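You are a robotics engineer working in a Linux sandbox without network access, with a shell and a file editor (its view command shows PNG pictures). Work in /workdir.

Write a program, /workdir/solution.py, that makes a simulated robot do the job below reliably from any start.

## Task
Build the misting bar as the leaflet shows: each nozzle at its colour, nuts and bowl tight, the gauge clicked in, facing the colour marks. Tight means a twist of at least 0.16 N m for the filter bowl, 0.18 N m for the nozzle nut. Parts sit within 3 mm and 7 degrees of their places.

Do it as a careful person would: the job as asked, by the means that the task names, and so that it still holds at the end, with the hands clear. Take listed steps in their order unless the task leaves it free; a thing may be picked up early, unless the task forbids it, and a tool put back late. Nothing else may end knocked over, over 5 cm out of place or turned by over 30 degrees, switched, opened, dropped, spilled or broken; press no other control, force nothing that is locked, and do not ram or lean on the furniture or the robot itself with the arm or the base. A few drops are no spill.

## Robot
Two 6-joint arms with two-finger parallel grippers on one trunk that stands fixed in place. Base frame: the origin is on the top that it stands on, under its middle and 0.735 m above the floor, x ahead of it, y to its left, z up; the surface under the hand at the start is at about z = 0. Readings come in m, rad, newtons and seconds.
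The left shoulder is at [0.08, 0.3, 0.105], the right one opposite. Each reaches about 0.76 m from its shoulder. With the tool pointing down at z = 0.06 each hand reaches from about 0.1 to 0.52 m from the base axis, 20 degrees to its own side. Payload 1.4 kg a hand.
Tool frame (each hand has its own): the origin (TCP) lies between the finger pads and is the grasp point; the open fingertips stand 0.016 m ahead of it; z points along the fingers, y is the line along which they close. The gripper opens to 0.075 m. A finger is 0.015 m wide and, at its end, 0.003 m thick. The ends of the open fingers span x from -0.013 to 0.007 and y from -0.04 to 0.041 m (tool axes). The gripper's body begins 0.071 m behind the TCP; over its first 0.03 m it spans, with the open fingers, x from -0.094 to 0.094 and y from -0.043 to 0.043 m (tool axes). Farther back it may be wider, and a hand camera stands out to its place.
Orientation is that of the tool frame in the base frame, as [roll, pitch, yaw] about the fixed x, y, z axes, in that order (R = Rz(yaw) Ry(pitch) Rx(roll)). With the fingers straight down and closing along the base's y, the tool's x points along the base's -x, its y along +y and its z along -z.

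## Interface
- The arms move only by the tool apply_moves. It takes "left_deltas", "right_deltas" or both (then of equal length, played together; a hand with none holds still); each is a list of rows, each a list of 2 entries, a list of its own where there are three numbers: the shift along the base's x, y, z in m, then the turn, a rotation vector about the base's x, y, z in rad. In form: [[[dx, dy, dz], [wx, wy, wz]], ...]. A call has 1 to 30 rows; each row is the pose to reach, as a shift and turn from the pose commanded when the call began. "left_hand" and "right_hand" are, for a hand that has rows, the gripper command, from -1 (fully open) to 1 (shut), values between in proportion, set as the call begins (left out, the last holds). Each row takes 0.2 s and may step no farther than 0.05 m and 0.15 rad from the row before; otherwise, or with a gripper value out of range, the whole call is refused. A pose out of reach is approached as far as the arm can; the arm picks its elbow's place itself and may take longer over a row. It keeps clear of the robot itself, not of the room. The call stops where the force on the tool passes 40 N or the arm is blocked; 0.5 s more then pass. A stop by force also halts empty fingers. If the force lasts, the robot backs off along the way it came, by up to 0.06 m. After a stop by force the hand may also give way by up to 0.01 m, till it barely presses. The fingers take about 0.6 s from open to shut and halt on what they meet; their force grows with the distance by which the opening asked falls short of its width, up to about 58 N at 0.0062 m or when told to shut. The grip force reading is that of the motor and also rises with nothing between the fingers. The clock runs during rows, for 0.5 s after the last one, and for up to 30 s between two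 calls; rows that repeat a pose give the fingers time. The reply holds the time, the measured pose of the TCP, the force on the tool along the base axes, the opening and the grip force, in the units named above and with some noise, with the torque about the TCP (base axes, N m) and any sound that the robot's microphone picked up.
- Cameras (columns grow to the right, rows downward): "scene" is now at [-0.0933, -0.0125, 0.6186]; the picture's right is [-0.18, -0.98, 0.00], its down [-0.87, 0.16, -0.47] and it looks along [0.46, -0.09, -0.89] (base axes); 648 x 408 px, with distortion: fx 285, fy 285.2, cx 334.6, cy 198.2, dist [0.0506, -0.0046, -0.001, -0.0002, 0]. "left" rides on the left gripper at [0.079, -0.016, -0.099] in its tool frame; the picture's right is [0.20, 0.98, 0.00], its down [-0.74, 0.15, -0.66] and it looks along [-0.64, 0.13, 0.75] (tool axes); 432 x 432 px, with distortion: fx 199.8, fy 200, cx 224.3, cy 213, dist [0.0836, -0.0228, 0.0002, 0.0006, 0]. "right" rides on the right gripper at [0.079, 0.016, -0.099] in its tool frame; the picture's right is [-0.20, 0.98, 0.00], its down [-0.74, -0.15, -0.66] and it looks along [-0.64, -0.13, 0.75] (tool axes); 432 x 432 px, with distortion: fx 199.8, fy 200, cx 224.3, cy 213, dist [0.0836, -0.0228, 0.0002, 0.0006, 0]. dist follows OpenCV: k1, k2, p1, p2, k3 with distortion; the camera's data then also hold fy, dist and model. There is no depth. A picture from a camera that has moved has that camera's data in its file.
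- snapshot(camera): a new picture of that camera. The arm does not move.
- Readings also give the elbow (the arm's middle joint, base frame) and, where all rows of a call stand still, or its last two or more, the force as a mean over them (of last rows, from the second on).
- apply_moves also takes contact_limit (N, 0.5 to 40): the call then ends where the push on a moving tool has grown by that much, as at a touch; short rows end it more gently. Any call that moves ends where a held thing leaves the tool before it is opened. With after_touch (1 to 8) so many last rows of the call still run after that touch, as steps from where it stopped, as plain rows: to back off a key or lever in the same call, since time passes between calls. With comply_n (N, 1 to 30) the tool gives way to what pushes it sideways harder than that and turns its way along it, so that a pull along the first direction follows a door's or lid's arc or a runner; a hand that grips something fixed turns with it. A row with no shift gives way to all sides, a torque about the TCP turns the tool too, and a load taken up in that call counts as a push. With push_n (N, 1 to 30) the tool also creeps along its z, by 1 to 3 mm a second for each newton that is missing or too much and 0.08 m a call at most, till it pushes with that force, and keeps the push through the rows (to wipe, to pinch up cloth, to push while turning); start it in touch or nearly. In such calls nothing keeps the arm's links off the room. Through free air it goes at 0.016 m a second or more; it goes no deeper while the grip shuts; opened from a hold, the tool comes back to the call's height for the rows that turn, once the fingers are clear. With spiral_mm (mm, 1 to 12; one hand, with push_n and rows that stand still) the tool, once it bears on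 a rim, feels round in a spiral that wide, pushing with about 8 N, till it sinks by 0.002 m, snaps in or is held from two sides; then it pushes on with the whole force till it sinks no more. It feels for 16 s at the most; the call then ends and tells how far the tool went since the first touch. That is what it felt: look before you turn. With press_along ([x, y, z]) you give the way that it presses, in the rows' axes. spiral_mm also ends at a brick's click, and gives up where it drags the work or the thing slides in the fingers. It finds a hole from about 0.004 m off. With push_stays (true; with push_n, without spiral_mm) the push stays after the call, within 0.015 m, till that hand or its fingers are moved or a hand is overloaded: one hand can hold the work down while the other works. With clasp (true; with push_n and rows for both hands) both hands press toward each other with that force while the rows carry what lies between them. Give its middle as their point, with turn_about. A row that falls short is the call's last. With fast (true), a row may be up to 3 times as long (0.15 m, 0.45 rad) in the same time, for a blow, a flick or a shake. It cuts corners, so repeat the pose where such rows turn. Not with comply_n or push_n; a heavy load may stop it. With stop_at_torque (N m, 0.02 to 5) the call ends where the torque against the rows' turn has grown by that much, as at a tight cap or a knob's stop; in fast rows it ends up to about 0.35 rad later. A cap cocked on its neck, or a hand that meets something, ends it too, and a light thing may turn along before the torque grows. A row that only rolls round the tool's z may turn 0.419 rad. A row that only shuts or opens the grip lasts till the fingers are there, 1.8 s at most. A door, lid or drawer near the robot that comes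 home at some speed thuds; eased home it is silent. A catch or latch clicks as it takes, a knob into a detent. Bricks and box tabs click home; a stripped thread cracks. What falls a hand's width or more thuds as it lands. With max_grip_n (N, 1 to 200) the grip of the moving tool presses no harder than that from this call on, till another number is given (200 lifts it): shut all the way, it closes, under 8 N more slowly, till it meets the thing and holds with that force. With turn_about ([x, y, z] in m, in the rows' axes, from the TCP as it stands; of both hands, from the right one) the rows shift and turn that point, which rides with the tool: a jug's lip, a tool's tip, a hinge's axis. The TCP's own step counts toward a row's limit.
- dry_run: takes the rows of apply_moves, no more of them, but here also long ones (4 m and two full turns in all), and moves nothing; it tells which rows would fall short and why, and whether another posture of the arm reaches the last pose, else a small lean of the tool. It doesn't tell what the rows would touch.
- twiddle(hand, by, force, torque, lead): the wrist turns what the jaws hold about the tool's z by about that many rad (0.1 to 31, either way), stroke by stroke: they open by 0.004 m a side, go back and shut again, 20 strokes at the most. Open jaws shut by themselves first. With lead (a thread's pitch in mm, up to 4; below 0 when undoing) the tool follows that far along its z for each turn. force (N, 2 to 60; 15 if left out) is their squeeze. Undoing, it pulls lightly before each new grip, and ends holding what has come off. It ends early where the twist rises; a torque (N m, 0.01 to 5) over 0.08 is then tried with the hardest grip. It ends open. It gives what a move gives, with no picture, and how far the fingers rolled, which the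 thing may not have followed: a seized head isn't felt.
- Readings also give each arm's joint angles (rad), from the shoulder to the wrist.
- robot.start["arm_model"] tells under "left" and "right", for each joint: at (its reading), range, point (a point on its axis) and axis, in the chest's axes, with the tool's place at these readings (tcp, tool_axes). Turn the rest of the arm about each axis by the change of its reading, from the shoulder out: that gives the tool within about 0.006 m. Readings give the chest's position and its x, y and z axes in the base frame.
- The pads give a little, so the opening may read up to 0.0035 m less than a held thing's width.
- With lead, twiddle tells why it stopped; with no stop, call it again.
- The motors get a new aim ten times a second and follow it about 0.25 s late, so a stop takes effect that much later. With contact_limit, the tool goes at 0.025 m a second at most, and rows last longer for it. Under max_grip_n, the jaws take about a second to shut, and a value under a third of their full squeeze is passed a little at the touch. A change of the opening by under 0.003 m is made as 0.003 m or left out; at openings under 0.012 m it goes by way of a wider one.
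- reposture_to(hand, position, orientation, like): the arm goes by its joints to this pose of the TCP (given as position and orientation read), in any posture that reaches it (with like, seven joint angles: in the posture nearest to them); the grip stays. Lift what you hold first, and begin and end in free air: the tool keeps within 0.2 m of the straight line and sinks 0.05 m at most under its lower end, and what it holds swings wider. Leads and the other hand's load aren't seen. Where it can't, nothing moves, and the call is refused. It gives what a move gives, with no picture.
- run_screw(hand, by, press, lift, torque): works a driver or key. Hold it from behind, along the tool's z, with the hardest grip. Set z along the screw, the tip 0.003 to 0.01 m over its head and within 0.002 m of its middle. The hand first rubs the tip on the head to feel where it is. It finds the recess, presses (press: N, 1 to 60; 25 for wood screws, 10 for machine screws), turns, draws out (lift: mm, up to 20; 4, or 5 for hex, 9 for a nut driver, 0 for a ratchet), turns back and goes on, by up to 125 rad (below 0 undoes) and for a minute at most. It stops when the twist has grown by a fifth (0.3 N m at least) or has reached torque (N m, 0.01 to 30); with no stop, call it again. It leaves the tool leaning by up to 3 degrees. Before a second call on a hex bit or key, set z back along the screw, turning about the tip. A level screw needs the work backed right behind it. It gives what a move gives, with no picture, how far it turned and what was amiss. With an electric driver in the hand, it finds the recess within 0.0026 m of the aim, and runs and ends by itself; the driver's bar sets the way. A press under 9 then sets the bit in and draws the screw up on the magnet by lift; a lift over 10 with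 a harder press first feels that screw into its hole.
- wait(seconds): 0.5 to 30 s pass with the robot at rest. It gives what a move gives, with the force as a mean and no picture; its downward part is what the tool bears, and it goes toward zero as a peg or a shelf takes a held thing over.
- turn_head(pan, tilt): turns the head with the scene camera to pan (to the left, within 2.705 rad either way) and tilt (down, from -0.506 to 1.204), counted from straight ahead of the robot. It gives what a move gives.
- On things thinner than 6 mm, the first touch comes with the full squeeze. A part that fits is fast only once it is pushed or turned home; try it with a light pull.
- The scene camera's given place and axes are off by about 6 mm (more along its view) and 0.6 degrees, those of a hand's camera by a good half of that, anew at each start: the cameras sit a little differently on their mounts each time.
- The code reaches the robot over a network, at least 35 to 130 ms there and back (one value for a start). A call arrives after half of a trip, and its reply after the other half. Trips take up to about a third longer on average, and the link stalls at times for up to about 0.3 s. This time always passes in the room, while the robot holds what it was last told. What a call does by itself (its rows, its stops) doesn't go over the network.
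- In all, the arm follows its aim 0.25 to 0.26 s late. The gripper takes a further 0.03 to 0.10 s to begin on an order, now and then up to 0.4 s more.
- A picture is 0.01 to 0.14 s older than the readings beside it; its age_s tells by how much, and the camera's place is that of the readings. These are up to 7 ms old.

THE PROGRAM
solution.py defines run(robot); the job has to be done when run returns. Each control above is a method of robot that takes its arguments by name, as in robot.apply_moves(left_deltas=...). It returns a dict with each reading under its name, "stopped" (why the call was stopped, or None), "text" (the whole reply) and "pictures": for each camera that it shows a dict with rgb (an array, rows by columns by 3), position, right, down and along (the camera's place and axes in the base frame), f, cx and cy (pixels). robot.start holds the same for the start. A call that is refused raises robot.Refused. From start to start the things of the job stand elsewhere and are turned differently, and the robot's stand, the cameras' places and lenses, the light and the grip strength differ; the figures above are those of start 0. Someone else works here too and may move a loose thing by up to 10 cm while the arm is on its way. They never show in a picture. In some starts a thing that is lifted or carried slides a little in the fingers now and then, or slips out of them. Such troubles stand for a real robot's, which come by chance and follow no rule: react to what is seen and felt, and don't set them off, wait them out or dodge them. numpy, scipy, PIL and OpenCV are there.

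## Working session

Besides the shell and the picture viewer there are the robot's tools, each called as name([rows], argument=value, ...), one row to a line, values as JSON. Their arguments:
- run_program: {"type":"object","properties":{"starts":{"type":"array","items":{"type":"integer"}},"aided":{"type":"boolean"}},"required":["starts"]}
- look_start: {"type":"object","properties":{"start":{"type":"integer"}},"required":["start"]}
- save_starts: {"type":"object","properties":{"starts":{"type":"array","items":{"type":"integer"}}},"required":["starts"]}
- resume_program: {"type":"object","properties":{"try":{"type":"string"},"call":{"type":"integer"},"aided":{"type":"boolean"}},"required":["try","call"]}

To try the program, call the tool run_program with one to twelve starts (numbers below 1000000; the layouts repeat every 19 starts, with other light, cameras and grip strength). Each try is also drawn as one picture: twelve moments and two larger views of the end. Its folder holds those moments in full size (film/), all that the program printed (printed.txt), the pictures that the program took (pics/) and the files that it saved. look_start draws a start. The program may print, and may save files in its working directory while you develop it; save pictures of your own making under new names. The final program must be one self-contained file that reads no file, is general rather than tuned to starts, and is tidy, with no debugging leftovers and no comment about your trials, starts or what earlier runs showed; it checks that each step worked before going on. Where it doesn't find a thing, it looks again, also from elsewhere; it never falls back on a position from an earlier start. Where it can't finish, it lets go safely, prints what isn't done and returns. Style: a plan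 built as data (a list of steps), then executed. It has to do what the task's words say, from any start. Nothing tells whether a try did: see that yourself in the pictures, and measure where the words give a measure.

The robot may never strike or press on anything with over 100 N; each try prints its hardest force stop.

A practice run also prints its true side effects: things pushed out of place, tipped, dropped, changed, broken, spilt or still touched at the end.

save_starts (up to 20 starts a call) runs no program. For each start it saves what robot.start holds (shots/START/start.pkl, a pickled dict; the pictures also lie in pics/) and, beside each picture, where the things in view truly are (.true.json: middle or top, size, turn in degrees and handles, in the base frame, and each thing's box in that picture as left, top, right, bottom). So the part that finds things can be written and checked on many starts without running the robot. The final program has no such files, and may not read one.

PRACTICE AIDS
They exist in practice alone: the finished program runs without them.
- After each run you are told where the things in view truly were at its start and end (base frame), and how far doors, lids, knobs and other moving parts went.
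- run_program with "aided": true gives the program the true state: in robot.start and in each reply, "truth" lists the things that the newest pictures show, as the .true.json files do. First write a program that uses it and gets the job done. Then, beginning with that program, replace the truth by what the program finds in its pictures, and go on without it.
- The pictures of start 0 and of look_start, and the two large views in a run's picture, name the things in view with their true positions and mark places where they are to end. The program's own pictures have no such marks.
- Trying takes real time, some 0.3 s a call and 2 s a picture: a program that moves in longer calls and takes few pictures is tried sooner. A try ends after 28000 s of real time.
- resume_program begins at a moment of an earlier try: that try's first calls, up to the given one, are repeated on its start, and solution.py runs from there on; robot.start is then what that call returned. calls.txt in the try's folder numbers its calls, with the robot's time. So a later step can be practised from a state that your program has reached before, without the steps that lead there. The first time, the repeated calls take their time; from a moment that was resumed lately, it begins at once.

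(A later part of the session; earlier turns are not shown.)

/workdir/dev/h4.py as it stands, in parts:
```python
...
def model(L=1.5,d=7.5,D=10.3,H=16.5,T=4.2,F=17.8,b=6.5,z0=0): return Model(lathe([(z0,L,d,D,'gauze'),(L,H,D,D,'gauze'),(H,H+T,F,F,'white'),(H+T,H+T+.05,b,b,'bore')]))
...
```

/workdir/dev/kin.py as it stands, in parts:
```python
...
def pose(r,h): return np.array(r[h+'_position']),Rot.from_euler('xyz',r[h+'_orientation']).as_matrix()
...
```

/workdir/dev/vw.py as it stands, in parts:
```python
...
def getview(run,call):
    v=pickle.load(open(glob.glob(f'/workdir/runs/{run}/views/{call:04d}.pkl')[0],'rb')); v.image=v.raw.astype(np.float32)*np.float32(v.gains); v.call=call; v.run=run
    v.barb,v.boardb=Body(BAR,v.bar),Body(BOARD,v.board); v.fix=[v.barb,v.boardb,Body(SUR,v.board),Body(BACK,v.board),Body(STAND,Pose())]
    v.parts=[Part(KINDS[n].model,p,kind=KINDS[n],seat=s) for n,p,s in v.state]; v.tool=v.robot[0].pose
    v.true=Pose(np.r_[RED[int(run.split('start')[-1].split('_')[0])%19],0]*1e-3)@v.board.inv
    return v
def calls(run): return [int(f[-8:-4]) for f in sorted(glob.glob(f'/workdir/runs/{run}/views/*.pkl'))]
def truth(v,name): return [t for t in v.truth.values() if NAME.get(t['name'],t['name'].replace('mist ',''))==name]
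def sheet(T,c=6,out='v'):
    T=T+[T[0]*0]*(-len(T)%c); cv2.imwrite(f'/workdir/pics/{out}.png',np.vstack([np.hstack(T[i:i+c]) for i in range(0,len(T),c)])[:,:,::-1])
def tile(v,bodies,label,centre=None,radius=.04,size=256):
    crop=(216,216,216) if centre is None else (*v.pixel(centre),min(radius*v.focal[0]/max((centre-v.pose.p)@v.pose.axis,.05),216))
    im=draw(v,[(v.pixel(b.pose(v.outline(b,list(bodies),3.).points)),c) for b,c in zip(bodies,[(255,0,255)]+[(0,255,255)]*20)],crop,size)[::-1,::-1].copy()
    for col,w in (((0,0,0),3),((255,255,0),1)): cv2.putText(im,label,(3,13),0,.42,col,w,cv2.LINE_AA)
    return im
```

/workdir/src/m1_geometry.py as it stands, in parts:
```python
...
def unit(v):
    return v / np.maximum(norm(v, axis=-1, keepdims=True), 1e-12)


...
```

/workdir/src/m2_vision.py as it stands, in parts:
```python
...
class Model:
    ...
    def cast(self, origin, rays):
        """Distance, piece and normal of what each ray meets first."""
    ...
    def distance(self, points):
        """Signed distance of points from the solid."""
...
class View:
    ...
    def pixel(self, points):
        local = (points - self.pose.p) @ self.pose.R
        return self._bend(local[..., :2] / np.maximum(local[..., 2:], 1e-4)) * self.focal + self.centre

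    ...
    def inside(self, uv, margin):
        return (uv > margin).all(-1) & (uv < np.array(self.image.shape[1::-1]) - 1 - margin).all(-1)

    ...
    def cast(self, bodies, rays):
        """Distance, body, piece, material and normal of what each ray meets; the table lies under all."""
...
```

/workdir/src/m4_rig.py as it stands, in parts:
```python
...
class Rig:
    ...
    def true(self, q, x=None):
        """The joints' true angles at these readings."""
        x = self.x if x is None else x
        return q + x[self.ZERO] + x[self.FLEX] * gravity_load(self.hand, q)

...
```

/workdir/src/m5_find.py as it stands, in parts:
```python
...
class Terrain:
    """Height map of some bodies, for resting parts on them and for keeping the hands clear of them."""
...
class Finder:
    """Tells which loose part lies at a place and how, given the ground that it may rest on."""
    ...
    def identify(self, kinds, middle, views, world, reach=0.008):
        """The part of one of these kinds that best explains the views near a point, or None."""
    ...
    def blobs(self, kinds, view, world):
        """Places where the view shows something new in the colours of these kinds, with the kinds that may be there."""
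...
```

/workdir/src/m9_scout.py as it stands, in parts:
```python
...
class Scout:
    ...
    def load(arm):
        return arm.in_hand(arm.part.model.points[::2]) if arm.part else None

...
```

View /workdir/pics/v.png

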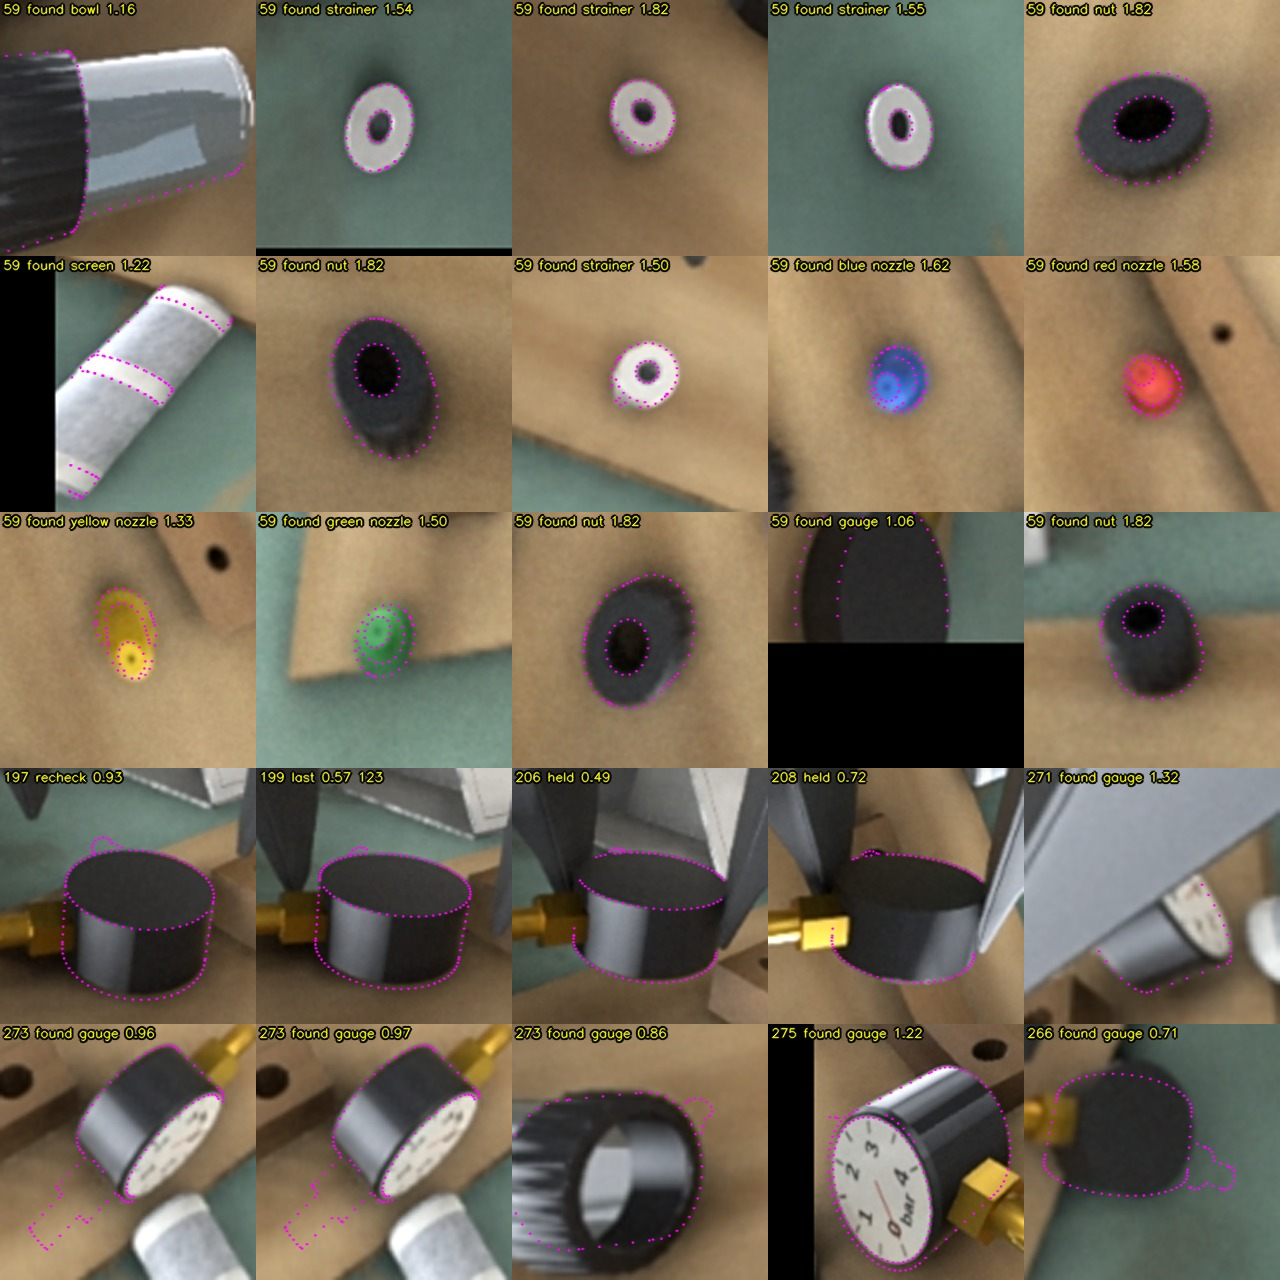

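```bash
cd /workdir; cat src/devtrace.py | cut -c1-260; cat > dev/g1.py <<'E'
from vw import *
run=sys.argv[1]; T=[]
for c in calls(run)[::1]:
    v=getview(run,c); t=truth(v,'gauge')
    if not t: continue
    p=v.true.inv(np.array(t[0]['middle'])) if 'middle' in t[0] else None
    d=norm(p-v.pose.p)
    if d<.3 and (p-v.pose.p)@v.pose.axis>.05 and v.inside(v.pixel(p),20): T.append(tile(v,[],f'{c} {d:.2f}',p,.05,213))
print(len(T)); sheet(T[:18])
E
cd dev; python g1.py 017_start51
```

```text
# development only: logging, overlays, truth comparison
import pickle,time,os,sys,copy
from m2_vision import *
np.set_printoptions(precision=3,suppress=True,linewidth=220)
class S: tiles=[]; views=[]; truth={}; clock=0; f=None; t0=time.time(); page=0; offset=np.zeros(3); calls=0; on=False; verbose=False; fine=True
def log(*a):
    if not S.on: return
    if S.f is None: S.f=open('log.txt','w')
    print(f'[{S.calls} {S.clock:.0f}s c{time.process_time():.0f}]',*a,file=S.f,flush=True)
def mm(x): return (np.asarray(x)*1e3).round(1)
def draw(v,items,crop,size):
    im=np.clip(v.image,0,255).astype(np.uint8); x,y,r=[int(round(a)) for a in crop]; x=min(max(x,0),im.shape[1]-1); y=min(max(y,0),im.shape[0]-1)
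    im=cv2.copyMakeBorder(im,r,r,r,r,0)[y:y+2*r,x:x+2*r]; o=np.array([x-r,y-r]); scale=size/(2*r); im=cv2.resize(im,(size,size),interpolation=cv2.INTER_CUBIC)
    for uv,c in items:
        for u in uv: cv2.circle(im,tuple(int(x) for x in np.round(np.clip(((u-o+.5)*scale-.5),-9e3,9e3)*8)),5,c,-1,cv2.LINE_AA,3)
    return im
def shot(v,bodies,label,centre=None,radius=.04,size=256):
    if not S.on: return
    crop=(216,216,216) if centre is None else (*v.pixel(centre),min(radius*v.focal[0]/max((centre-v.pose.p)@v.pose.axis,.05),216))
    im=draw(v,[(v.pixel(b.pose(v.outline(b,list(bodies),3.).points)),c) for b,c in zip(bodies,[(255,0,255)]+[(0,255,255)]*20)],crop,size)[::-1,::-1].copy()
    for col,w in (((0,0,0),3),((255,255,0),1)): cv2.putText(im,f'{S.calls} {label}',(3,13),0,.42,col,w,cv2.LINE_AA)
    os.makedirs('tiles',exist_ok=True); cv2.imwrite(f'tiles/{S.page:04d}_{S.calls:04d}_{label.split()[0]}.jpg',im[:,:,::-1],[1,92]); S.page+=1
def keep(v):
    if not S.on: return
    os.makedirs('views',exist_ok=True); w=copy.copy(v); w.arm=None; w.hand=v.arm.hand; w.width=v.arm.width; w.image=None; w.raw=S.raw; w.gains=(v.image.sum((0,1))/S.raw.sum((0,1),dtype=np.float64)); w.truth=dict(S.seen); w.x=v.arm.rig.x.copy(); w.mount=v.arm.r
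    w.state=[(p.kind.name,p.pose,p.seat) for p in S.bench.parts]; w.bar=S.bench.bar.pose; w.board=S.bench.board.pose; w.held=(v.arm.part.kind.name,v.arm.in_hand) if v.arm.part else None; w.offset=S.offset
    pickle.dump(w,open(f'views/{S.calls:04d}.pkl','wb'))
NAME={'thimble strainer':'strainer','nozzle nut':'nut','filter screen':'screen','filter bowl':'bowl','pressure gauge':'gauge'}
RED=[(376,-8),(376,-58),(326,-58),(326,42),(376,42),(376,-58),(326,242),(376,-108),(376,-8),(376,-108),(376,-108),(376,-108),(376,-8),(376,192),(376,-8),(376,42),(376,-58),(376,-108),(376,-108)]
def to_true(): return Pose(np.r_[RED[int(os.getcwd().split('start')[-1].split('_')[0])%19],0]*1e-3)@S.bench.board.pose.inv
def compare(tag,part,pose=None):
    if not S.on: return
    pose=to_true()@(pose or part.pose); m=pose(part.model.centre); T=[t for t in list(S.seen.values())+list(S.truth.values()) if NAME.get(t['name'],t['name'].replace('mist ',''))==part.kind.name]
    t=min(T,key=lambda t:norm(np.array(t['centre'])-m)+(0 if t in S.seen.values() else .03)) if T else None
    log(tag,part.kind.name,mm(m),'tip %.0f'%(angle_between(pose.axis,Z)/DEG),*(('| err',mm(m-t['centre']),'tilt',t['tilt'],'yaw',t['yaw'],'true',mm(t['centre'])) if t else ()))
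class Spy:
    def __init__(s,robot):
        S.robot=s; s.robot=robot; s.start=robot.start; s.Refused=robot.Refused; S.on=True; S.seen={}; s.take(robot.start)
    def take(s,r):
        S.clock=r.get('clock',S.clock)
        if r.get('pictures'):
            S.raw=list(r['pictures'].values())[0]['rgb']; T=r.get('truth') or []
            S.seen={i:t for i,t in enumerate(T)}
            for t in T: S.truth[t['name'],round(t['centre'][0],2),round(t['centre'][1],2)]=t
    def __getattr__(s,n):
        def f(**k):
            r=getattr(s.robot,n)(**k); S.calls+=1; s.take(r); S.last=r
            extra=[l for l in r.get('text','').split('\n') if l and l.split(':')[0] not in s.start and not l.startswith(('left_','right_','stop')) and 'joints allow' not in l]
            if r.get('stopped') or (extra and n!='snapshot'): log('  <'+n+'>',(r.get('stopped') or '').split('; the comm')[0],' / '.join(extra)[:300])
            return r
        return f
S.rec=[]
def record(arm):
    if S.on: S.rec.append((S.calls,arm.hand,arm.aim.copy(),arm.q.copy(),arm.force,arm.moment,arm.width))
def _ids():
    import m8_bench as B
    D={'kind '+k.name:k for k in B.KIT}; D.update({'model '+k.name:k.model for k in B.KIT}); D['robot']=S.robot; return D
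def checkpoint(job,name):
    if not S.on: return
    log("=====",name)
    if not job.plan: return
    ids={id(v):k for k,v in _ids().items()}; b=job.bench; keep=b._terrain,b.finder; b._terrain=None,None; b.finder=None
    class P(pickle.Pickler):
        def persistent_id(s,o): return ids.get(id(o))
    os.makedirs('ckpt',exist_ok=True); P(open(f'ckpt/{S.calls:04d}.pkl','wb')).dump((job,S.truth,S.calls)); b._terrain,b.finder=keep
    pickle.dump(S.rec,open('rec.pkl','wb'))
def restore(path):
    ids=_ids()
    class U(pickle.Unpickler):
        def persistent_load(s,k): return ids[k]
    job,S.truth,S.calls=U(open(path,'rb')).load(); S.bench=job.bench; job.bench.move_bar(job.bench.bar.pose); return jobTraceback (most recent call last):
  File "/workdir/dev/g1.py", line 7, in <module>
    d=norm(p-v.pose.p)
           ~^~~~~~~~~
TypeError: unsupported operand type(s) for -: 'NoneType' and 'float'
```

View /workdir/pics/v.png

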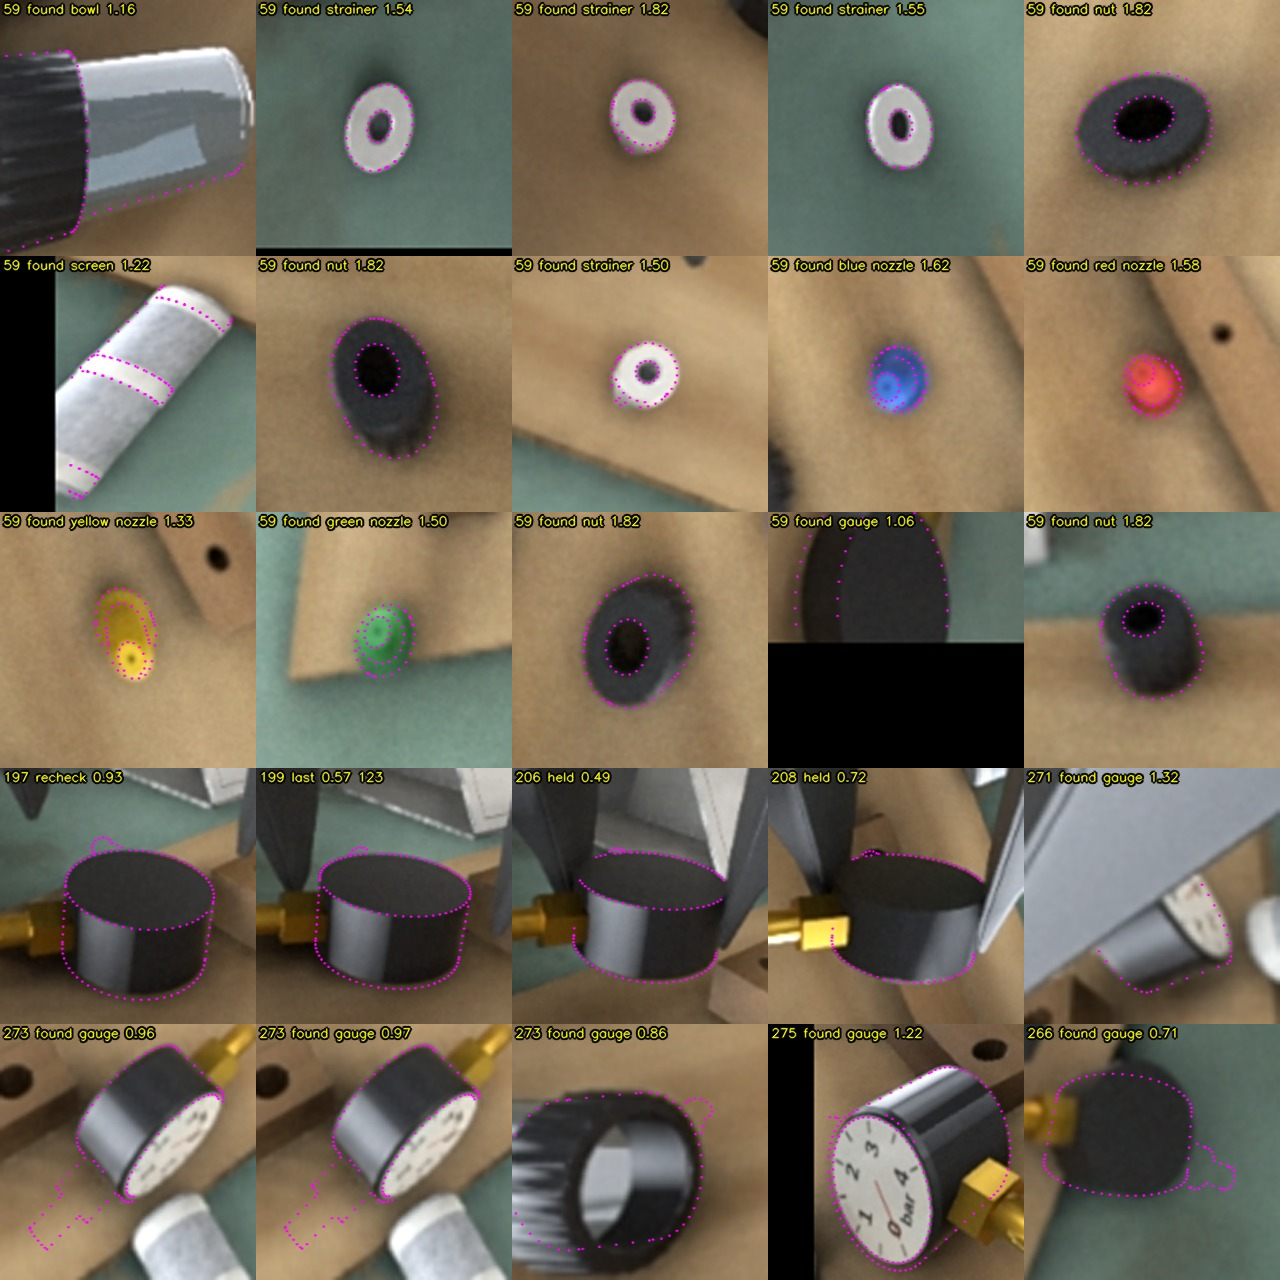

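```bash
cd /workdir/dev; sed -i "s/p=v.true.inv(np.array(t\[0\]\['middle'\])) if 'middle' in t\[0\] else None/p=v.true.inv(np.array(t[0]['centre']))/" g1.py; python g1.py 017_start51 && python - <<'E'
import cv2; im=cv2.imread('/workdir/pics/v.png'); print(im.shape)
E
```

```text
14
(639, 1278, 3)
```

View /workdir/pics/v.png

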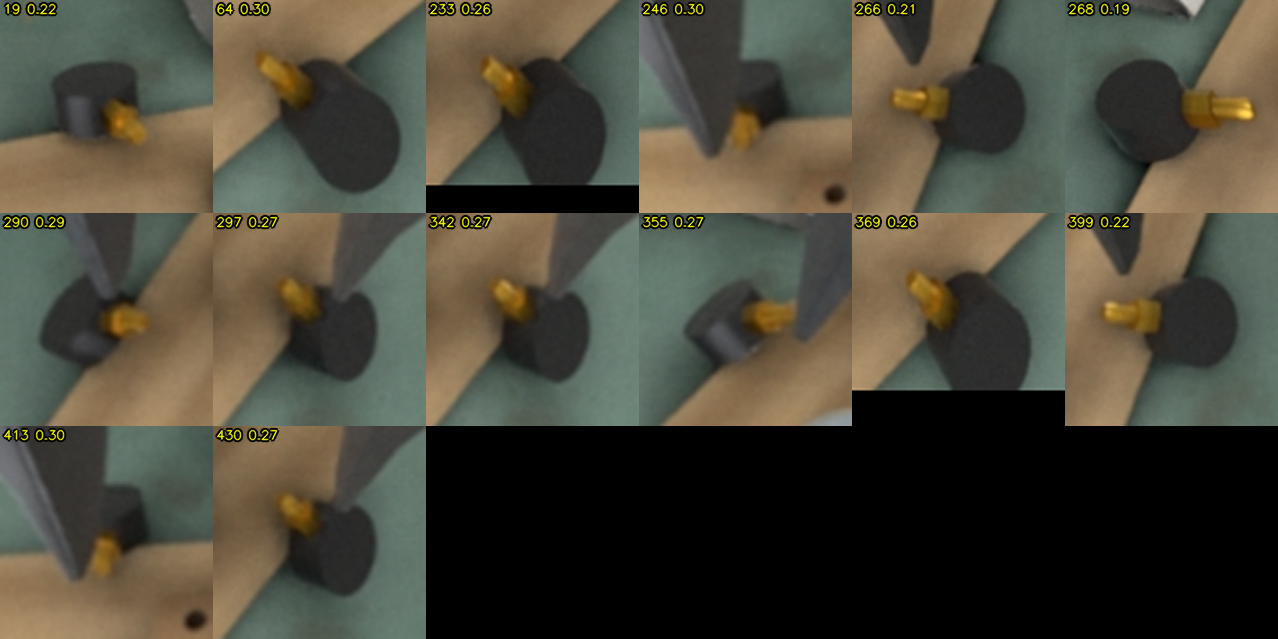

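```bash
cd /workdir; sed -n 1,375p src/m2_vision.py | grep -v "^$" | sed -n '1,330p' | awk 'length<175' | sed -n '95,330p'
```

```text
                            np.cos(t) * F[:, 1] - np.sin(t) * F[:, 0]))
            w = (origin - c) @ F
            cosine = (r0 + (r1 - r0) / h * w[2]) / max(np.hypot(w[0], w[1]), 1e-9)
            if abs(cosine) < 1 and h > MM:
                for t in np.arctan2(w[1], w[0]) + np.array([-1, 1]) * np.arccos(cosine):
                    u = np.cos(t) * F[:, 0] + np.sin(t) * F[:, 1]
                    lines.append((k, c + r0 * u, c + h * a + r1 * u))
        for k, a, b in lines:
            length = norm(b - a)
            if length > MM:
                count = min(int(length / (gap * norm((a + b) / 2 - origin)) / (1 + length / 0.15)) + 1, 60)
                t = (np.arange(count)[:, None] + 0.5) / count
                out.append((k, a + t * (b - a), np.tile((b - a) / length, (count, 1))))
        return (np.concatenate([np.full(len(P), k) for k, P, _ in out]),
                np.concatenate([P for _, P, _ in out]), np.concatenate([T for _, _, T in out]))
    def distance(self, points):
        """Signed distance of points from the solid."""
        best = np.full(len(points), 1.0)
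        for k, (mid, span) in enumerate(zip(self.mid, self.span)):
            i = np.flatnonzero(((points - mid) ** 2).sum(1) < (span + 0.07) ** 2)
            if k < len(self.rounds):
                c, a, h, r0, r1 = self.rounds[k]
                w = points[i] - c
                z = w @ a
                out = norm(w - z[:, None] * a, axis=1) - (r0 + (r1 - r0) * np.clip(z / h, 0, 1))
                over = abs(z - h / 2) - h / 2
                d = np.hypot(np.maximum(out, 0), np.maximum(over, 0)) + np.minimum(np.maximum(out, over), 0)
            else:
                planes = self.planes[k - len(self.rounds)]
                d = (points[i] @ planes[:, :3].T + planes[:, 3]).max(1)
            best[i] = np.minimum(best[i], d)
        return best
@dataclass(eq=False)
class Body:
    """A model in its place. shadowed: whether it lies where its faces may be lit in any way, as under a hand."""
    model: Model
    pose: Pose
    footprint: tuple = None
    shadowed: bool = False
# ---------------------------------------------------------------- pictures
def shaded(material, normal):
    return COLOURS[material] * (0.72 + 0.28 * normal[..., 2:])
def muted(colour):
    """Colour with its brightness played down, since shade changes that most."""
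    return colour - 0.55 * colour.mean(-1, keepdims=True)
def edge_match(low, high, want_low, want_high):
    """Step from low to high along the expected step, and how much it resembles that step (0 to 0.8)."""
    light = np.clip((low + high).sum(-1, keepdims=True) / (want_low + want_high).sum(-1, keepdims=True), 0.55, 1.15)
    step, want = muted(high - low), light * muted(want_high - want_low)
    grey = want.mean(-1, keepdims=True)
    leeway = 0.6 * norm(want - grey, axis=-1, keepdims=True)
    want = want + np.clip(step.mean(-1, keepdims=True) - grey, -leeway, leeway)
    size = norm(want, axis=-1)
    rise = (step * want).sum(-1) / size
    off = muted(high + low - light * (want_low + want_high)) / 2
    alike = np.exp(-(off**2).sum(-1) / (2 * (18 + 0.3 * size) ** 2))
    return rise, np.clip(rise / size, 0, 0.8) * np.clip(rise / (norm(step, axis=-1) + 3), 0, 1) ** 2 * alike
def tint(colour):
    grey = colour.mean(-1, keepdims=True)
    return (colour - grey) / (grey + 15)
def tint_match(low, high, want_low, want_high):
    """Like edge_match, but a step also counts where just its tints are as expected, whichever side is the brighter."""
    step, want = high - low, tint(want_high) - tint(want_low)
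    rise = norm(muted(step), axis=-1)
    agree = (((tint(high) - tint(low)) * want).sum(-1) + 0.004) / (0.3 * (want**2).sum(-1) + 0.004)
    score = 0.8 * rise / (rise + 25) * np.clip(agree, 0, 1) * (np.minimum(want_low.mean(-1), want_high.mean(-1)) > 50)
    return rise, np.maximum(score, edge_match(low, high, want_low, want_high)[1])
@dataclass
class Outline:
    """Visible edge samples of a body: its own coordinates, picture normals and the colours on both sides."""
    points: np.ndarray
    normals: np.ndarray
    low: np.ndarray
    high: np.ndarray
    piece: np.ndarray
class View:
    """One picture, white balanced, with its camera's pose and the robot's parts that show in it."""
    def __init__(self, picture, gains=1.0):
        self.image = picture["rgb"].astype(np.float32) * np.float32(gains)
        self.focal = np.array([picture["f"], picture.get("fy", picture["f"])])
        self.centre = np.array([picture["cx"], picture["cy"]])
        self.distortion = np.array(picture.get("dist", np.zeros(5)), float)
        axes = np.array([picture["right"], picture["down"], picture["along"]]).T
        self.pose = Pose(picture["position"], Rotation.from_matrix(axes).as_matrix())
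        self.robot = []
        self.arm = self.links = self.number = None
    def carry(self, pose):
        """Moves the camera, and the hand that it rides on."""
        self.robot[0].pose = pose @ self.pose.inv @ self.robot[0].pose
        self.pose = pose
    def _bend(self, n):
        k1, k2, p1, p2 = self.distortion[:4]
        x, y = n[..., 0], n[..., 1]
        r = np.minimum(x * x + y * y, 3.0)
        g = 1 + k1 * r + k2 * r * r
        return np.stack([x * g + 2 * p1 * x * y + p2 * (r + 2 * x * x),
                         y * g + p1 * (r + 2 * y * y) + 2 * p2 * x * y], -1)
    def pixel(self, points):
        local = (points - self.pose.p) @ self.pose.R
        return self._bend(local[..., :2] / np.maximum(local[..., 2:], 1e-4)) * self.focal + self.centre
    def ray(self, uv):
        seen = (np.asarray(uv, float) - self.centre) / self.focal
        n = seen.copy()
        for _ in range(4):
            n += seen - self._bend(n)
        return unit(np.concatenate([n, np.ones_like(n[..., :1])], -1) @ self.pose.R.T)
    def at_height(self, uv, z):
        ray = self.ray(uv)
        return self.pose.p + ray * ((z - self.pose.p[2]) / np.minimum(ray[..., 2:], -1e-3))
    def inside(self, uv, margin):
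        return (uv > margin).all(-1) & (uv < np.array(self.image.shape[1::-1]) - 1 - margin).all(-1)
    def sample(self, uv):
        uv = uv.astype(np.float32)
        return cv2.remap(self.image, uv[..., 0], uv[..., 1], cv2.INTER_LINEAR, borderMode=cv2.BORDER_REPLICATE)
    def cast(self, bodies, rays):
        """Distance, body, piece, material and normal of what each ray meets; the table lies under all."""
        depth = np.where(rays[:, 2] < -0.05, self.pose.p[2] / np.maximum(-rays[:, 2], 0.05), 9.0)
        material = np.where(depth < 1.2, MATERIAL["table"], MATERIAL["unknown"])
        who, piece, normal = np.full(len(rays), -1), np.full(len(rays), -1), np.tile(Z, (len(rays), 1))
        for j, body in enumerate(bodies):
            v, R = body.pose.p - self.pose.p, body.pose.R
            if v @ v > body.model.radius**2 and not (rays @ v > np.sqrt(v @ v - body.model.radius**2)).any():
                continue
            t, k, n = body.model.cast(-v @ R, rays @ R)
            hit = t < depth
            depth[hit], who[hit], piece[hit], normal[hit] = t[hit], j, k[hit], n[hit] @ R.T
            material[hit] = body.model.material[k[hit]]
        return depth, who, piece, material, normal
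    def outline(self, body, world, gap=3.0):
        piece, points, tangents = body.model.edges(body.pose.inv(self.pose.p), gap / self.focal[0])
        keep = self.inside(self.pixel(body.pose(points)), 5)
        piece, points, tangents = piece[keep], points[keep], tangents[keep]
        place = body.pose(points)
        uv = self.pixel(place)
        normals = unit(self.pixel(place + 1e-4 * tangents @ body.pose.R.T) - uv) @ [[0, 1], [-1, 0]]
        bodies = [body] + [b for b in world + self.robot if b is not body]
        rays = self.ray(np.concatenate([uv + e * normals for e in (-0.15, 0.15, -1.2, 1.2)]))
        depth, who, hit, material, N = (x.reshape(4, len(uv), *x.shape[1:]) for x in self.cast(bodies, rays))
        far = norm(place - self.pose.p, axis=1)
        slack = 0.004 + 0.01 * far
        own = ((who[:2] == 0) & (hit[:2] == piece) & (abs(depth[:2] - far) < slack)).any(0)
        sharp = (material[0] != material[1]) | ((N[0] * N[1]).sum(1) < 0.5)
        low, high = shaded(material[2], N[2]), shaded(material[3], N[3])
        foreign = ((material == MATERIAL["unknown"]) | (material == MATERIAL["finger"]) & (who != 0)).any(0)
        telling = (norm(low - high, axis=1) > 22) & ~foreign & (material[:2] == material[2:]).all(0)
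        if body.shadowed:
            telling |= (who[0] != who[1]) & (who[:2] == who[2:]).all(0) & (np.maximum(low.mean(1), high.mean(1)) > 70)
        keep = own & sharp & telling & (depth[:2].min(0) > far - slack)
        return Outline(points[keep], normals[keep], low[keep], high[keep], piece[keep])
    def seek(self, body, outline, reach):
        """Where the picture shows each edge sample within reach pixels, and how surely."""
        if not len(outline.points):
            return np.zeros((0, 2)), np.zeros(0)
        uv, n = self.pixel(body.pose(outline.points)), outline.normals
        steps = np.arange(-reach - 2, reach + 2.01, 0.5)
        line, across = uv[:, None] + steps[:, None] * n[:, None], n[:, None] @ [[0, 1], [-1, 0]]
        profile = (self.sample(line) + self.sample(line + across) + self.sample(line - across)) / 3
        match = tint_match if body.shadowed else edge_match
        rise, score = match(profile[:, :-4], profile[:, 4:], outline.low[:, None], outline.high[:, None])
        steps = steps[2:-2]
        peak = np.zeros(rise.shape, bool)
        peak[:, 2:-2] = (rise[:, 2:-2] >= rise[:, 1:-3]) & (rise[:, 2:-2] >= rise[:, 3:-1])
        score = score * peak * np.exp(-0.7 * (steps / reach) ** 2)
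        row, i = np.arange(len(uv)), np.clip(score.argmax(1), 2, len(steps) - 3)
        before, top, after = rise[row, i - 2], rise[row, i], rise[row, i + 2]
        at = steps[i] + np.clip(0.5 * (after - before) / np.maximum(2 * top - before - after, 1e-3), -0.5, 0.5)
        return uv + at[:, None] * n, np.clip(score[row, i] / 0.3, 0, 1) * np.clip(top / 15, 0, 1)
    def best_shift(self, body, world, reach):
        """The shift in pixels that lays the body's outline best on the picture, and the outline's middle."""
        o = self.outline(body, world)
        if len(o.points) < 10:
            return np.zeros(2), self.centre
        contrast = norm(muted(o.high - o.low), axis=1) * (0.3 + 0.7 * (np.arange(len(o.points)) * 0.618 % 1))
        i = np.argsort(-contrast)[:300]
        uv, n = self.pixel(body.pose(o.points[i])), o.normals[i]
        steps = np.arange(-reach, reach + 1, 2)
        shifts = np.stack(np.meshgrid(steps, steps), -1).reshape(-1, 1, 2)
        score = edge_match(self.sample(shifts + uv - 2 * n), self.sample(shifts + uv + 2 * n), o.low[i], o.high[i])[1]
        score = score.mean(1) * np.exp(-0.1 * (shifts[:, 0] ** 2).sum(1) / reach**2)
        return shifts[score.argmax(), 0], uv.mean(0)
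# ---------------------------------------------------------------- fitting models to pictures
@dataclass
class Fit:
    """Share of the outline that the pictures bear out, its sample count and the pose's information matrix."""
    quality: float
    count: int
    information: np.ndarray
def stiffness(sigmas, R=np.eye(3)):
    """Information matrix of a pose with these standard deviations of shift and turn along the axes R."""
    T = np.kron(np.eye(2), R)
    return T @ np.diag(np.array(sigmas, float) ** -2) @ T.T
def fit_body(body, views, world, prior, reaches=(4, 3, 2, 2), anchor=None, gap=2.0):
    """Moves the body until its outline lies on the edges in the views; prior ties it to the anchor pose."""
    anchor = anchor or body.pose
    for reach in reaches:
        outlines = [view.outline(body, world, gap) for view in views]
        found = [view.seek(body, o, reach) for view, o in zip(views, outlines)]
        sure = np.concatenate([w for _, w in found])
        for step in range(4):
            miss, J = [], []
            for view, o, (seen, _) in zip(views, outlines, found):
                place = body.pose(o.points)
                uv = view.pixel(place)
                slope = np.stack([((view.pixel(place + 1e-5 * e) - uv) * o.normals).sum(1) for e in (X, Y, Z)], 1)
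                miss.append(((seen - uv) * o.normals).sum(1))
                J.append(np.c_[slope, np.cross(place - body.pose.p, slope)] / 1e-5)
            miss, J = np.concatenate(miss), np.concatenate(J)
            scale = max(reach / (3 + step), 0.5)
            weight = sure / (1 + (miss / scale) ** 2) ** 2 / (2 * scale) ** 2
            information = J.T @ (J * weight[:, None])
            pull = J.T @ (weight * miss) + prior @ anchor.minus(body.pose)
            body.pose = body.pose.nudged(np.linalg.solve(information + prior, pull))
    return Fit((sure * (abs(miss) < 1)).sum() / max(len(miss), 1), len(miss), information)
def fit_camera(view, body, world, search=0, sigmas=(0.008,) * 3 + (0.05,) * 3):
    """Moves the view's camera until the body's outline lies on the picture."""
    if search:
        shift, middle = view.best_shift(body, world, search)
        view.carry(view.pose.turned(turn_onto(view.ray(middle + shift), view.ray(middle)), view.pose.p))
    lever = np.eye(6)
    lever[:3, 3:] = np.cross(np.eye(3), view.pose.p - body.pose.p).T
    copy = Body(body.model, body.pose)
    fit = fit_body(copy, [view], [b for b in world if b is not body], lever.T @ stiffness(sigmas) @ lever,
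                   (12, 8, 6, 4, 3, 2) if search else (4, 3, 2), gap=3.0)
    view.carry(body.pose @ copy.pose.inv @ view.pose)
    back = np.linalg.inv(lever)
    return Fit(fit.quality, fit.count, back.T @ fit.information @ back)
```

```bash
cd /workdir/dev; cat > g2.py <<'E'
# collect single views of a loose gauge
from vw import *
C=[]
for d in sorted(glob.glob('/workdir/runs/01[4-9]_start*')+glob.glob('/workdir/runs/02*_start*')):
    run=d.split('/')[-1]; got=[]
    for c in calls(run):
        try: v=getview(run,c)
        except Exception as e: break
        t=truth(v,'gauge')
        if not t or (v.held and v.held[0]=='gauge') or t[0]['centre'][2]>.07: continue
        p=v.true.inv(np.array(t[0]['centre'])); dd=norm(p-v.pose.p)
        if dd<.28 and (p-v.pose.p)@v.pose.axis>.05 and v.inside(v.pixel(p),30) and v.cast(v.fix+v.robot,unit(p-v.pose.p)[None])[0][0]>dd-.015 and c>45:
            if all(norm(v.pose.p-a)>.03 or norm(p-b)>.01 for a,b in got): got.append((v.pose.p,p)); C.append((run,c))
    print(run,len(got),end='; ')
pickle.dump(C,open('g2.pkl','wb')); print(len(C))
E
python g2.py
```

```text
014_start13 0; 014_start6 0; 015_start10 0; 015_start12 0; 015_start14 0; 015_start16 0; 015_start18 0; 015_start20 0; 015_start21 0; 015_start22 0; 015_start34 0; 015_start36 0; 015_start5 0; 015_start8 0; 016_start10 4; 016_start12 6; 016_start14 3; 016_start16 1; 016_start18 2; 016_start20 1; 016_start21 1; 016_start22 3; 016_start34 2; 016_start36 5; 016_start5 5; 016_start8 10; 017_start38 1; 017_start39 3; 017_start40 4; 017_start43 4; 017_start47 4; 017_start48 5; 017_start50 6; 017_start51 5; 017_start52 0; 017_start53 20; 017_start54 4; 017_start55 4; 103
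```

```bash
cd /workdir/dev; cat > g3.py <<'E'
from vw import *
from multiprocessing import Pool
C=pickle.load(open('g2.pkl','rb'))
def one(rc):
    v=getview(*rc); t=truth(v,'gauge')[0]; p=v.true.inv(np.array(t['centre'])); t0=time.process_time()
    world=v.fix+[x for x in v.parts if x.kind is not GAUGE and norm(x.middle-p)>.03]; F=Finder(Terrain([v.boardb,v.barb]),v.boardb); out=[]; false=[]
    for middle,kinds in F.blobs([GAUGE],v,world):
        if norm(middle-v.pose.p)>.45 or any(x.model.distance(x.pose.inv(middle)[None])[0]<.004 for x in world[5:]): continue
        part=F.identify([GAUGE],middle,[v],world)
        if part: (out if norm(part.middle-p)<.045 else false).append(part)
    part=max(out,key=lambda x:x.sure) if out else None
    err=norm(part.middle-p)/MM if part else 0
    return rc,part.sure if part else 0,err,[round(x.sure,2) for x in false],time.process_time()-t0,tile(v,[part] if part else [],f'{rc[0][2:3]}.{rc[0][9:]} {rc[1]} s{part.sure if part else 0:.2f} e{err:.0f}',p,.05,213)
if __name__=='__main__':
    R=Pool(2).map(one,C,4); s=np.array([r[1] for r in R]); e=np.array([r[2] for r in R])
    print('right sure',((s>=1)&(e<7)).sum(),'right doubt',((s>0)&(s<1)&(e<7)).sum(),'WRONG sure',((s>=1)&(e>=7)).sum(),'wrong doubt',((s>0)&(s<1)&(e>=7)).sum(),'none',(s==0).sum(),'false',[x for r in R for x in r[3]],'t %.2f'%np.mean([r[4] for r in R]))
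    bad=sorted([r for r in R if r[1]<1 or r[2]>=7],key=lambda r:-(r[1]*(r[2]>=7))); k=int(sys.argv[1]) if sys.argv[1:] else 0; sheet([r[5] for r in bad[k:k+24]])
E
time python g3.py
```

```text
right sure 28 right doubt 13 WRONG sure 7 wrong doubt 11 none 44 false [np.float64(1.2), np.float64(0.84), np.float64(1.2), np.float64(0.96), np.float64(0.71), np.float64(0.86), np.float64(0.76), np.float64(0.7), np.float64(0.92), np.float64(0.79), np.float64(0.75), np.float64(1.09), np.float64(0.74), np.float64(0.82), np.float64(1.33), np.float64(0.82)] t 0.77
real	0m42.012s
user	1m17.879s
sys	0m3.140s
```

View /workdir/pics/v.png

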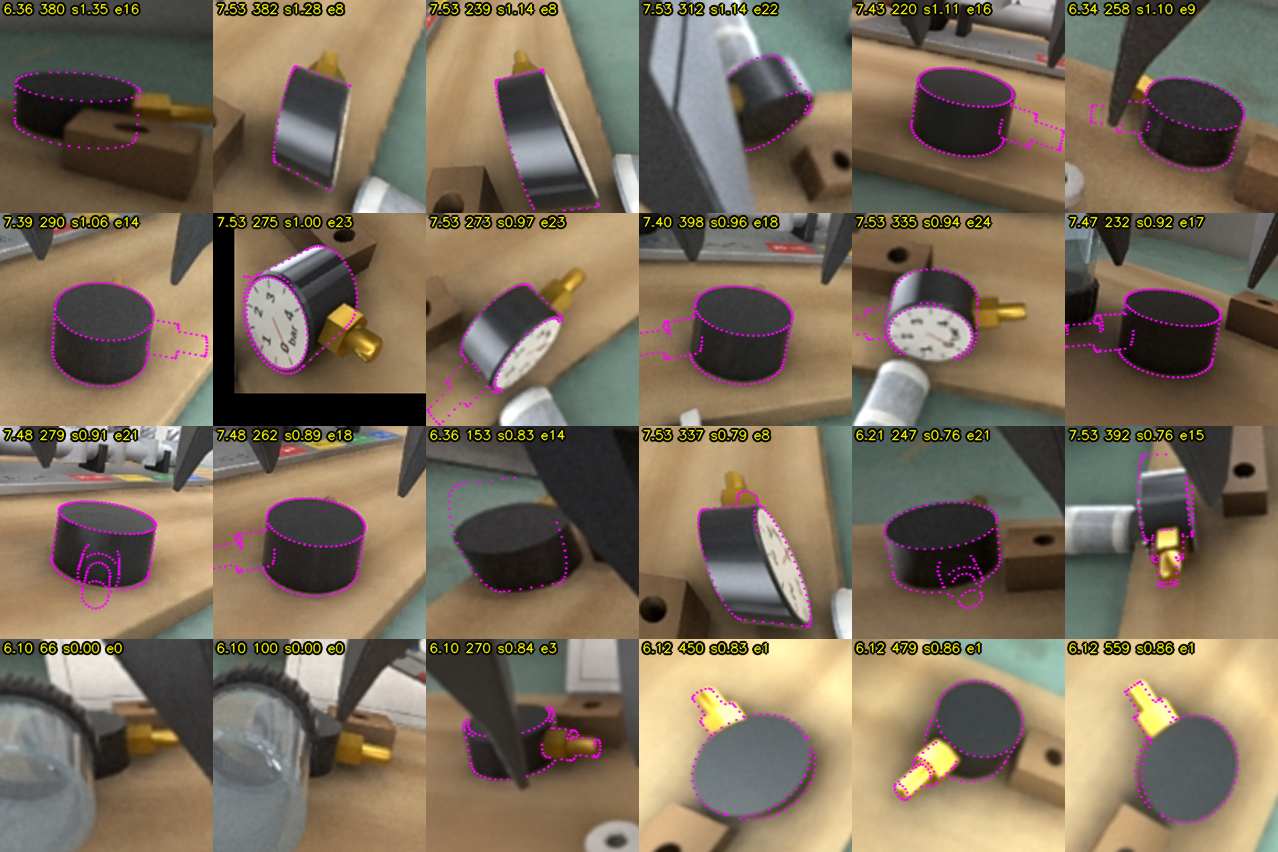

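```bash
cd /workdir; cat dev/p3.py dev/p4.py dev/ed.py | cut -c1-330; sed -n 1,62p src/m2_vision.py | cut -c1-150; grep -h "there " runs/01[67]*/log.txt | awk '{print $6, $5}' | sort -k1,1 -k2n | awk '{a[$1]=a[$1]" "$2} END{for(k in a) print k, a[k]}'
```

```text
import sys; sys.path.insert(0,'/workdir/dev'); from p1 import *
import collections
def why(b,pl,part):
    st=Station(part.pose); T=b.terrain(part); G=grasps_of(part.kind); tools=pl.spins(part.kind,part.pose)[:,None]@G.tool
    tilt=np.broadcast_to(G.tilt,tools.p.shape[:2]).ravel(); W=np.broadcast_to(G.width,tools.p.shape[:2]).ravel(); tools=Pose(tools.p.reshape(-1,3),tools.R.reshape(-1,3,3))
    ok=(tools.axis[:,2]<-.25)&(abs(tools.R[:,2,1])<.65); tools,tilt,W=tools[ok],tilt[ok],W[ok]
    for arm in pl.arms:
        q=arm.rig.joints(tools); l=arm.rig.joints(tools.shifted(.02*Z)); reach=np.minimum(joint_room(q),joint_room(l)+.04); i=np.flatnonzero(reach>-.03)
        if not len(i): print('  ',arm.hand,'no reach'); continue
        r=l[i]-np.outer(.02/norm((tools.p[i]-shoulder(arm.hand))[:,:2],axis=1),SHOULDER)
        M=np.c_[reach[i]*100,pl.hand_room(arm,q[i],W[0]+.013,T)*1e3,np.array([pl.body_room(arm,a,T) for a in (q[i],l[i],r)]).T*1e3,np.array([self_room(arm.hand,a) for a in (q[i],l[i],r)]).T*1e3]
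        sc=np.minimum(M[:,0]-4,M[:,1:5].min(1)+2)
        for k in np.argsort(-sc)[:3]: print('  ',arm.hand,'tilt %.0f'%(tilt[i][k]/DEG),M[k].round(0),q[i][k].round(2))
if __name__=='__main__':
  for s in map(int,sys.argv[1].split(',')):
    b,pl=make(s,s)
    for p in b.parts:
        if min(norm((p.middle-shoulder(h))[:2]) for h in SIDE)<.16: print(s,p.kind.name,mm(p.middle),'board',mm(b.board.pose.inv(p.middle)),'tip %.0f'%(p.tip/DEG)); why(b,pl,p)
# offline plan test on surveyed layouts (first checkpoint of runs)
import sys; sys.path.insert(0,'/workdir/dev')
from ck import *
for r in sys.argv[1].split(','):
    F=sorted(glob.glob(f'/workdir/runs/{r}/ckpt/*.pkl')); j=load(r,int(F[0][-8:-4])); b,pl=j.bench,j.planner; out=[]; t0=time.time()
    for p in b.parts: p.model=p.kind.model
    for st in make_plan(b.marks):
        P=[p for p in b.parts if p.kind is st.kind and not p.seat]; goal=st.station(b); txt=st.kind.name[:3]+':'
        if P:
            part=min(P,key=lambda p:norm(p.middle-goal.pose.p))
            for n in range(6):
                leg=pl.way(part,goal,b.waystations(part),b.terrain(part),())
                if not leg: txt+=f'FAIL{mm(part.middle)[:2].round()}'; break
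                arm,tool,_,_,to=leg; g=S.grasp[0]; G=grasps_of(st.kind); txt+=f"{arm.hand[0].upper()}{G.tilt[g]/DEG:.0f}"+(f"[{S.total:.1f}]" if n==0 and S.total>2.5 else '')+(f"!{S.grasp[1:]}" if S.grasp[1] else '')
                arm.part=part; arm.in_hand=G.tool[g].inv; arm.width=G.width[g]
                if pl.put_pose(arm,to,b.terrain(part)) is None: txt+='NOPUT'
                arm.part=None; part.pose=to.pose
                if to is goal: break
                txt+='>'+('h' if to.hole else 'l' if part.tip>.5 else 's')+'>'
        else: part=Part(st.kind.model,goal.pose,kind=st.kind); b.parts.append(part); txt+='?'
        if st.torque:
            k=pl.stroke(st.kind,b.bar.pose(st.seat(st.rest).p),b.terrain(part)); txt+='/'+(f"{k[0].hand[0].upper()}{5*len(k[1].p)}" if k else 'NOSTROKE')
        part.seat=st.seat(st.rest); st.part=part; b.move_bar(b.bar.pose)
        if '>' in txt or '!' in txt or '?' in txt or 'FAIL' in txt or 'NO' in txt or '[' in txt: out.append(txt)
    print(int(r.split('start')[1])%19,' '.join(out),f'{time.time()-t0:.0f}s',flush=True)
def sub(f,a,b,n=1):
    import glob
    f=glob.glob(f'/workdir/src/{f}*.py')[0]; s=open(f).read(); assert a in s,(f,a); open(f,'w').write(s.replace(a,b,n))
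from m1_geometry import *  # dev

# ---------------------------------------------------------------- solid models

PALETTE = {
    "wood": (170, 141, 104), "table": (125, 146, 135), "rack": (140, 110, 80), "hole": (42, 31, 21),
    "plate": (112, 112, 112), "pipe": (175, 175, 177), "bore": (63, 63, 63), "black": (48, 48, 49),
    "pit": (16, 16, 16), "red": (175, 62, 58), "yellow": (195, 162, 44), "green": (62, 135, 76),
    "blue": (60, 102, 178), "orange": (210, 118, 58), "seal": (135, 60, 48), "white": (222, 222, 215),
    "gauze": (92, 88, 82), "mesh": (175, 175, 178), "band": (215, 210, 197), "glass": (142, 152, 156),
    "brass": (125, 85, 20), "finger": (62, 62, 60), "unknown": (128, 128, 128),
}
MATERIAL = {name: i for i, name in enumerate(PALETTE)}
COLOURS = np.array(list(PALETTE.values()), float)


def lathe(profile, at=(0, 0, 0), axis=Z):
    """Round pieces along an axis from rows (start, end, first diameter, last diameter, material), in mm."""
    return [("round", (np.array(at) + axis * a) * MM, axis, (b - a) * MM, d0 * MM / 2, d1 * MM / 2, material)
            for a, b, d0, d1, material in profile]


def hull(points, material):
    return [("hull", np.array(points) * MM, material)]


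def box(x, y, z, material):
    return hull(list(itertools.product(x, y, z)), material)


class Model:
    """A union of convex pieces that can be ray cast, outlined and measured against."""

    def __init__(self, pieces):
        self.pieces = pieces
        self.rounds = [p[1:6] for p in pieces if p[0] == "round"]
        hulls = [p for p in pieces if p[0] == "hull"]
        self.material = np.array([MATERIAL[p[-1]] for p in pieces if p[0] == "round"]
                                 + [MATERIAL[p[-1]] for p in hulls])
        self.frames = [frame_on(r[1]) for r in self.rounds]
        ring = about(Z, np.arange(16) * np.pi / 8)[:, :, 0]
        self.corners = [np.r_[c + r0 * ring @ F.T, c + a * h + r1 * ring @ F.T]
                        for (c, a, h, r0, r1), F in zip(self.rounds, self.frames)]
        self.planes, self.lines = [], []
        for _, points, _ in hulls:
            shape = ConvexHull(points)
            for i, neighbours in enumerate(shape.neighbors):
                for j in neighbours[neighbours > i]:
                    if shape.equations[i, :3] @ shape.equations[j, :3] < 0.999:
                        a, b = np.intersect1d(shape.simplices[i], shape.simplices[j])
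                        self.lines.append((len(self.corners), points[a], points[b]))
            self.planes.append(np.unique(shape.equations.round(9), axis=0))
            self.corners.append(points)
        self.mid = np.array([(P.min(0) + P.max(0)) / 2 for P in self.corners])
        self.span = 1.03 * np.array([norm(P - m, axis=1).max() for P, m in zip(self.corners, self.mid)])
        self.points = np.concatenate(self.corners)
        self.radius = norm(self.points, axis=1).max()
        self.centre = (self.points.min(0) + self.points.max(0)) / 2
        self.girth = norm(self.points - self.centre, axis=1).max()

    def pieces_at(self, pose):
        return [("round", pose(p[1]), pose.R @ p[2], *p[3:]) if p[0] == "round" else ("hull", pose(p[1]), p[2])
gauge  the the
screen  0.86 0.87 0.88
strainer  -0.32 -0.01 the 0.08 0.09 0.15 0.15 0.17 0.23 0.23 0.28 0.29 0.31 0.32 0.33 0.34 0.37 0.37 0.44 0.45 0.46 0.51
red  0.00 0.02 0.05 0.06 0.08 0.10 0.11 0.86 0.91 0.92 0.95 0.99
yellow  0.94 0.99
is  there there there there there there there there there there there there there there there
green  0.91 0.97
blue  0.74 0.91
```

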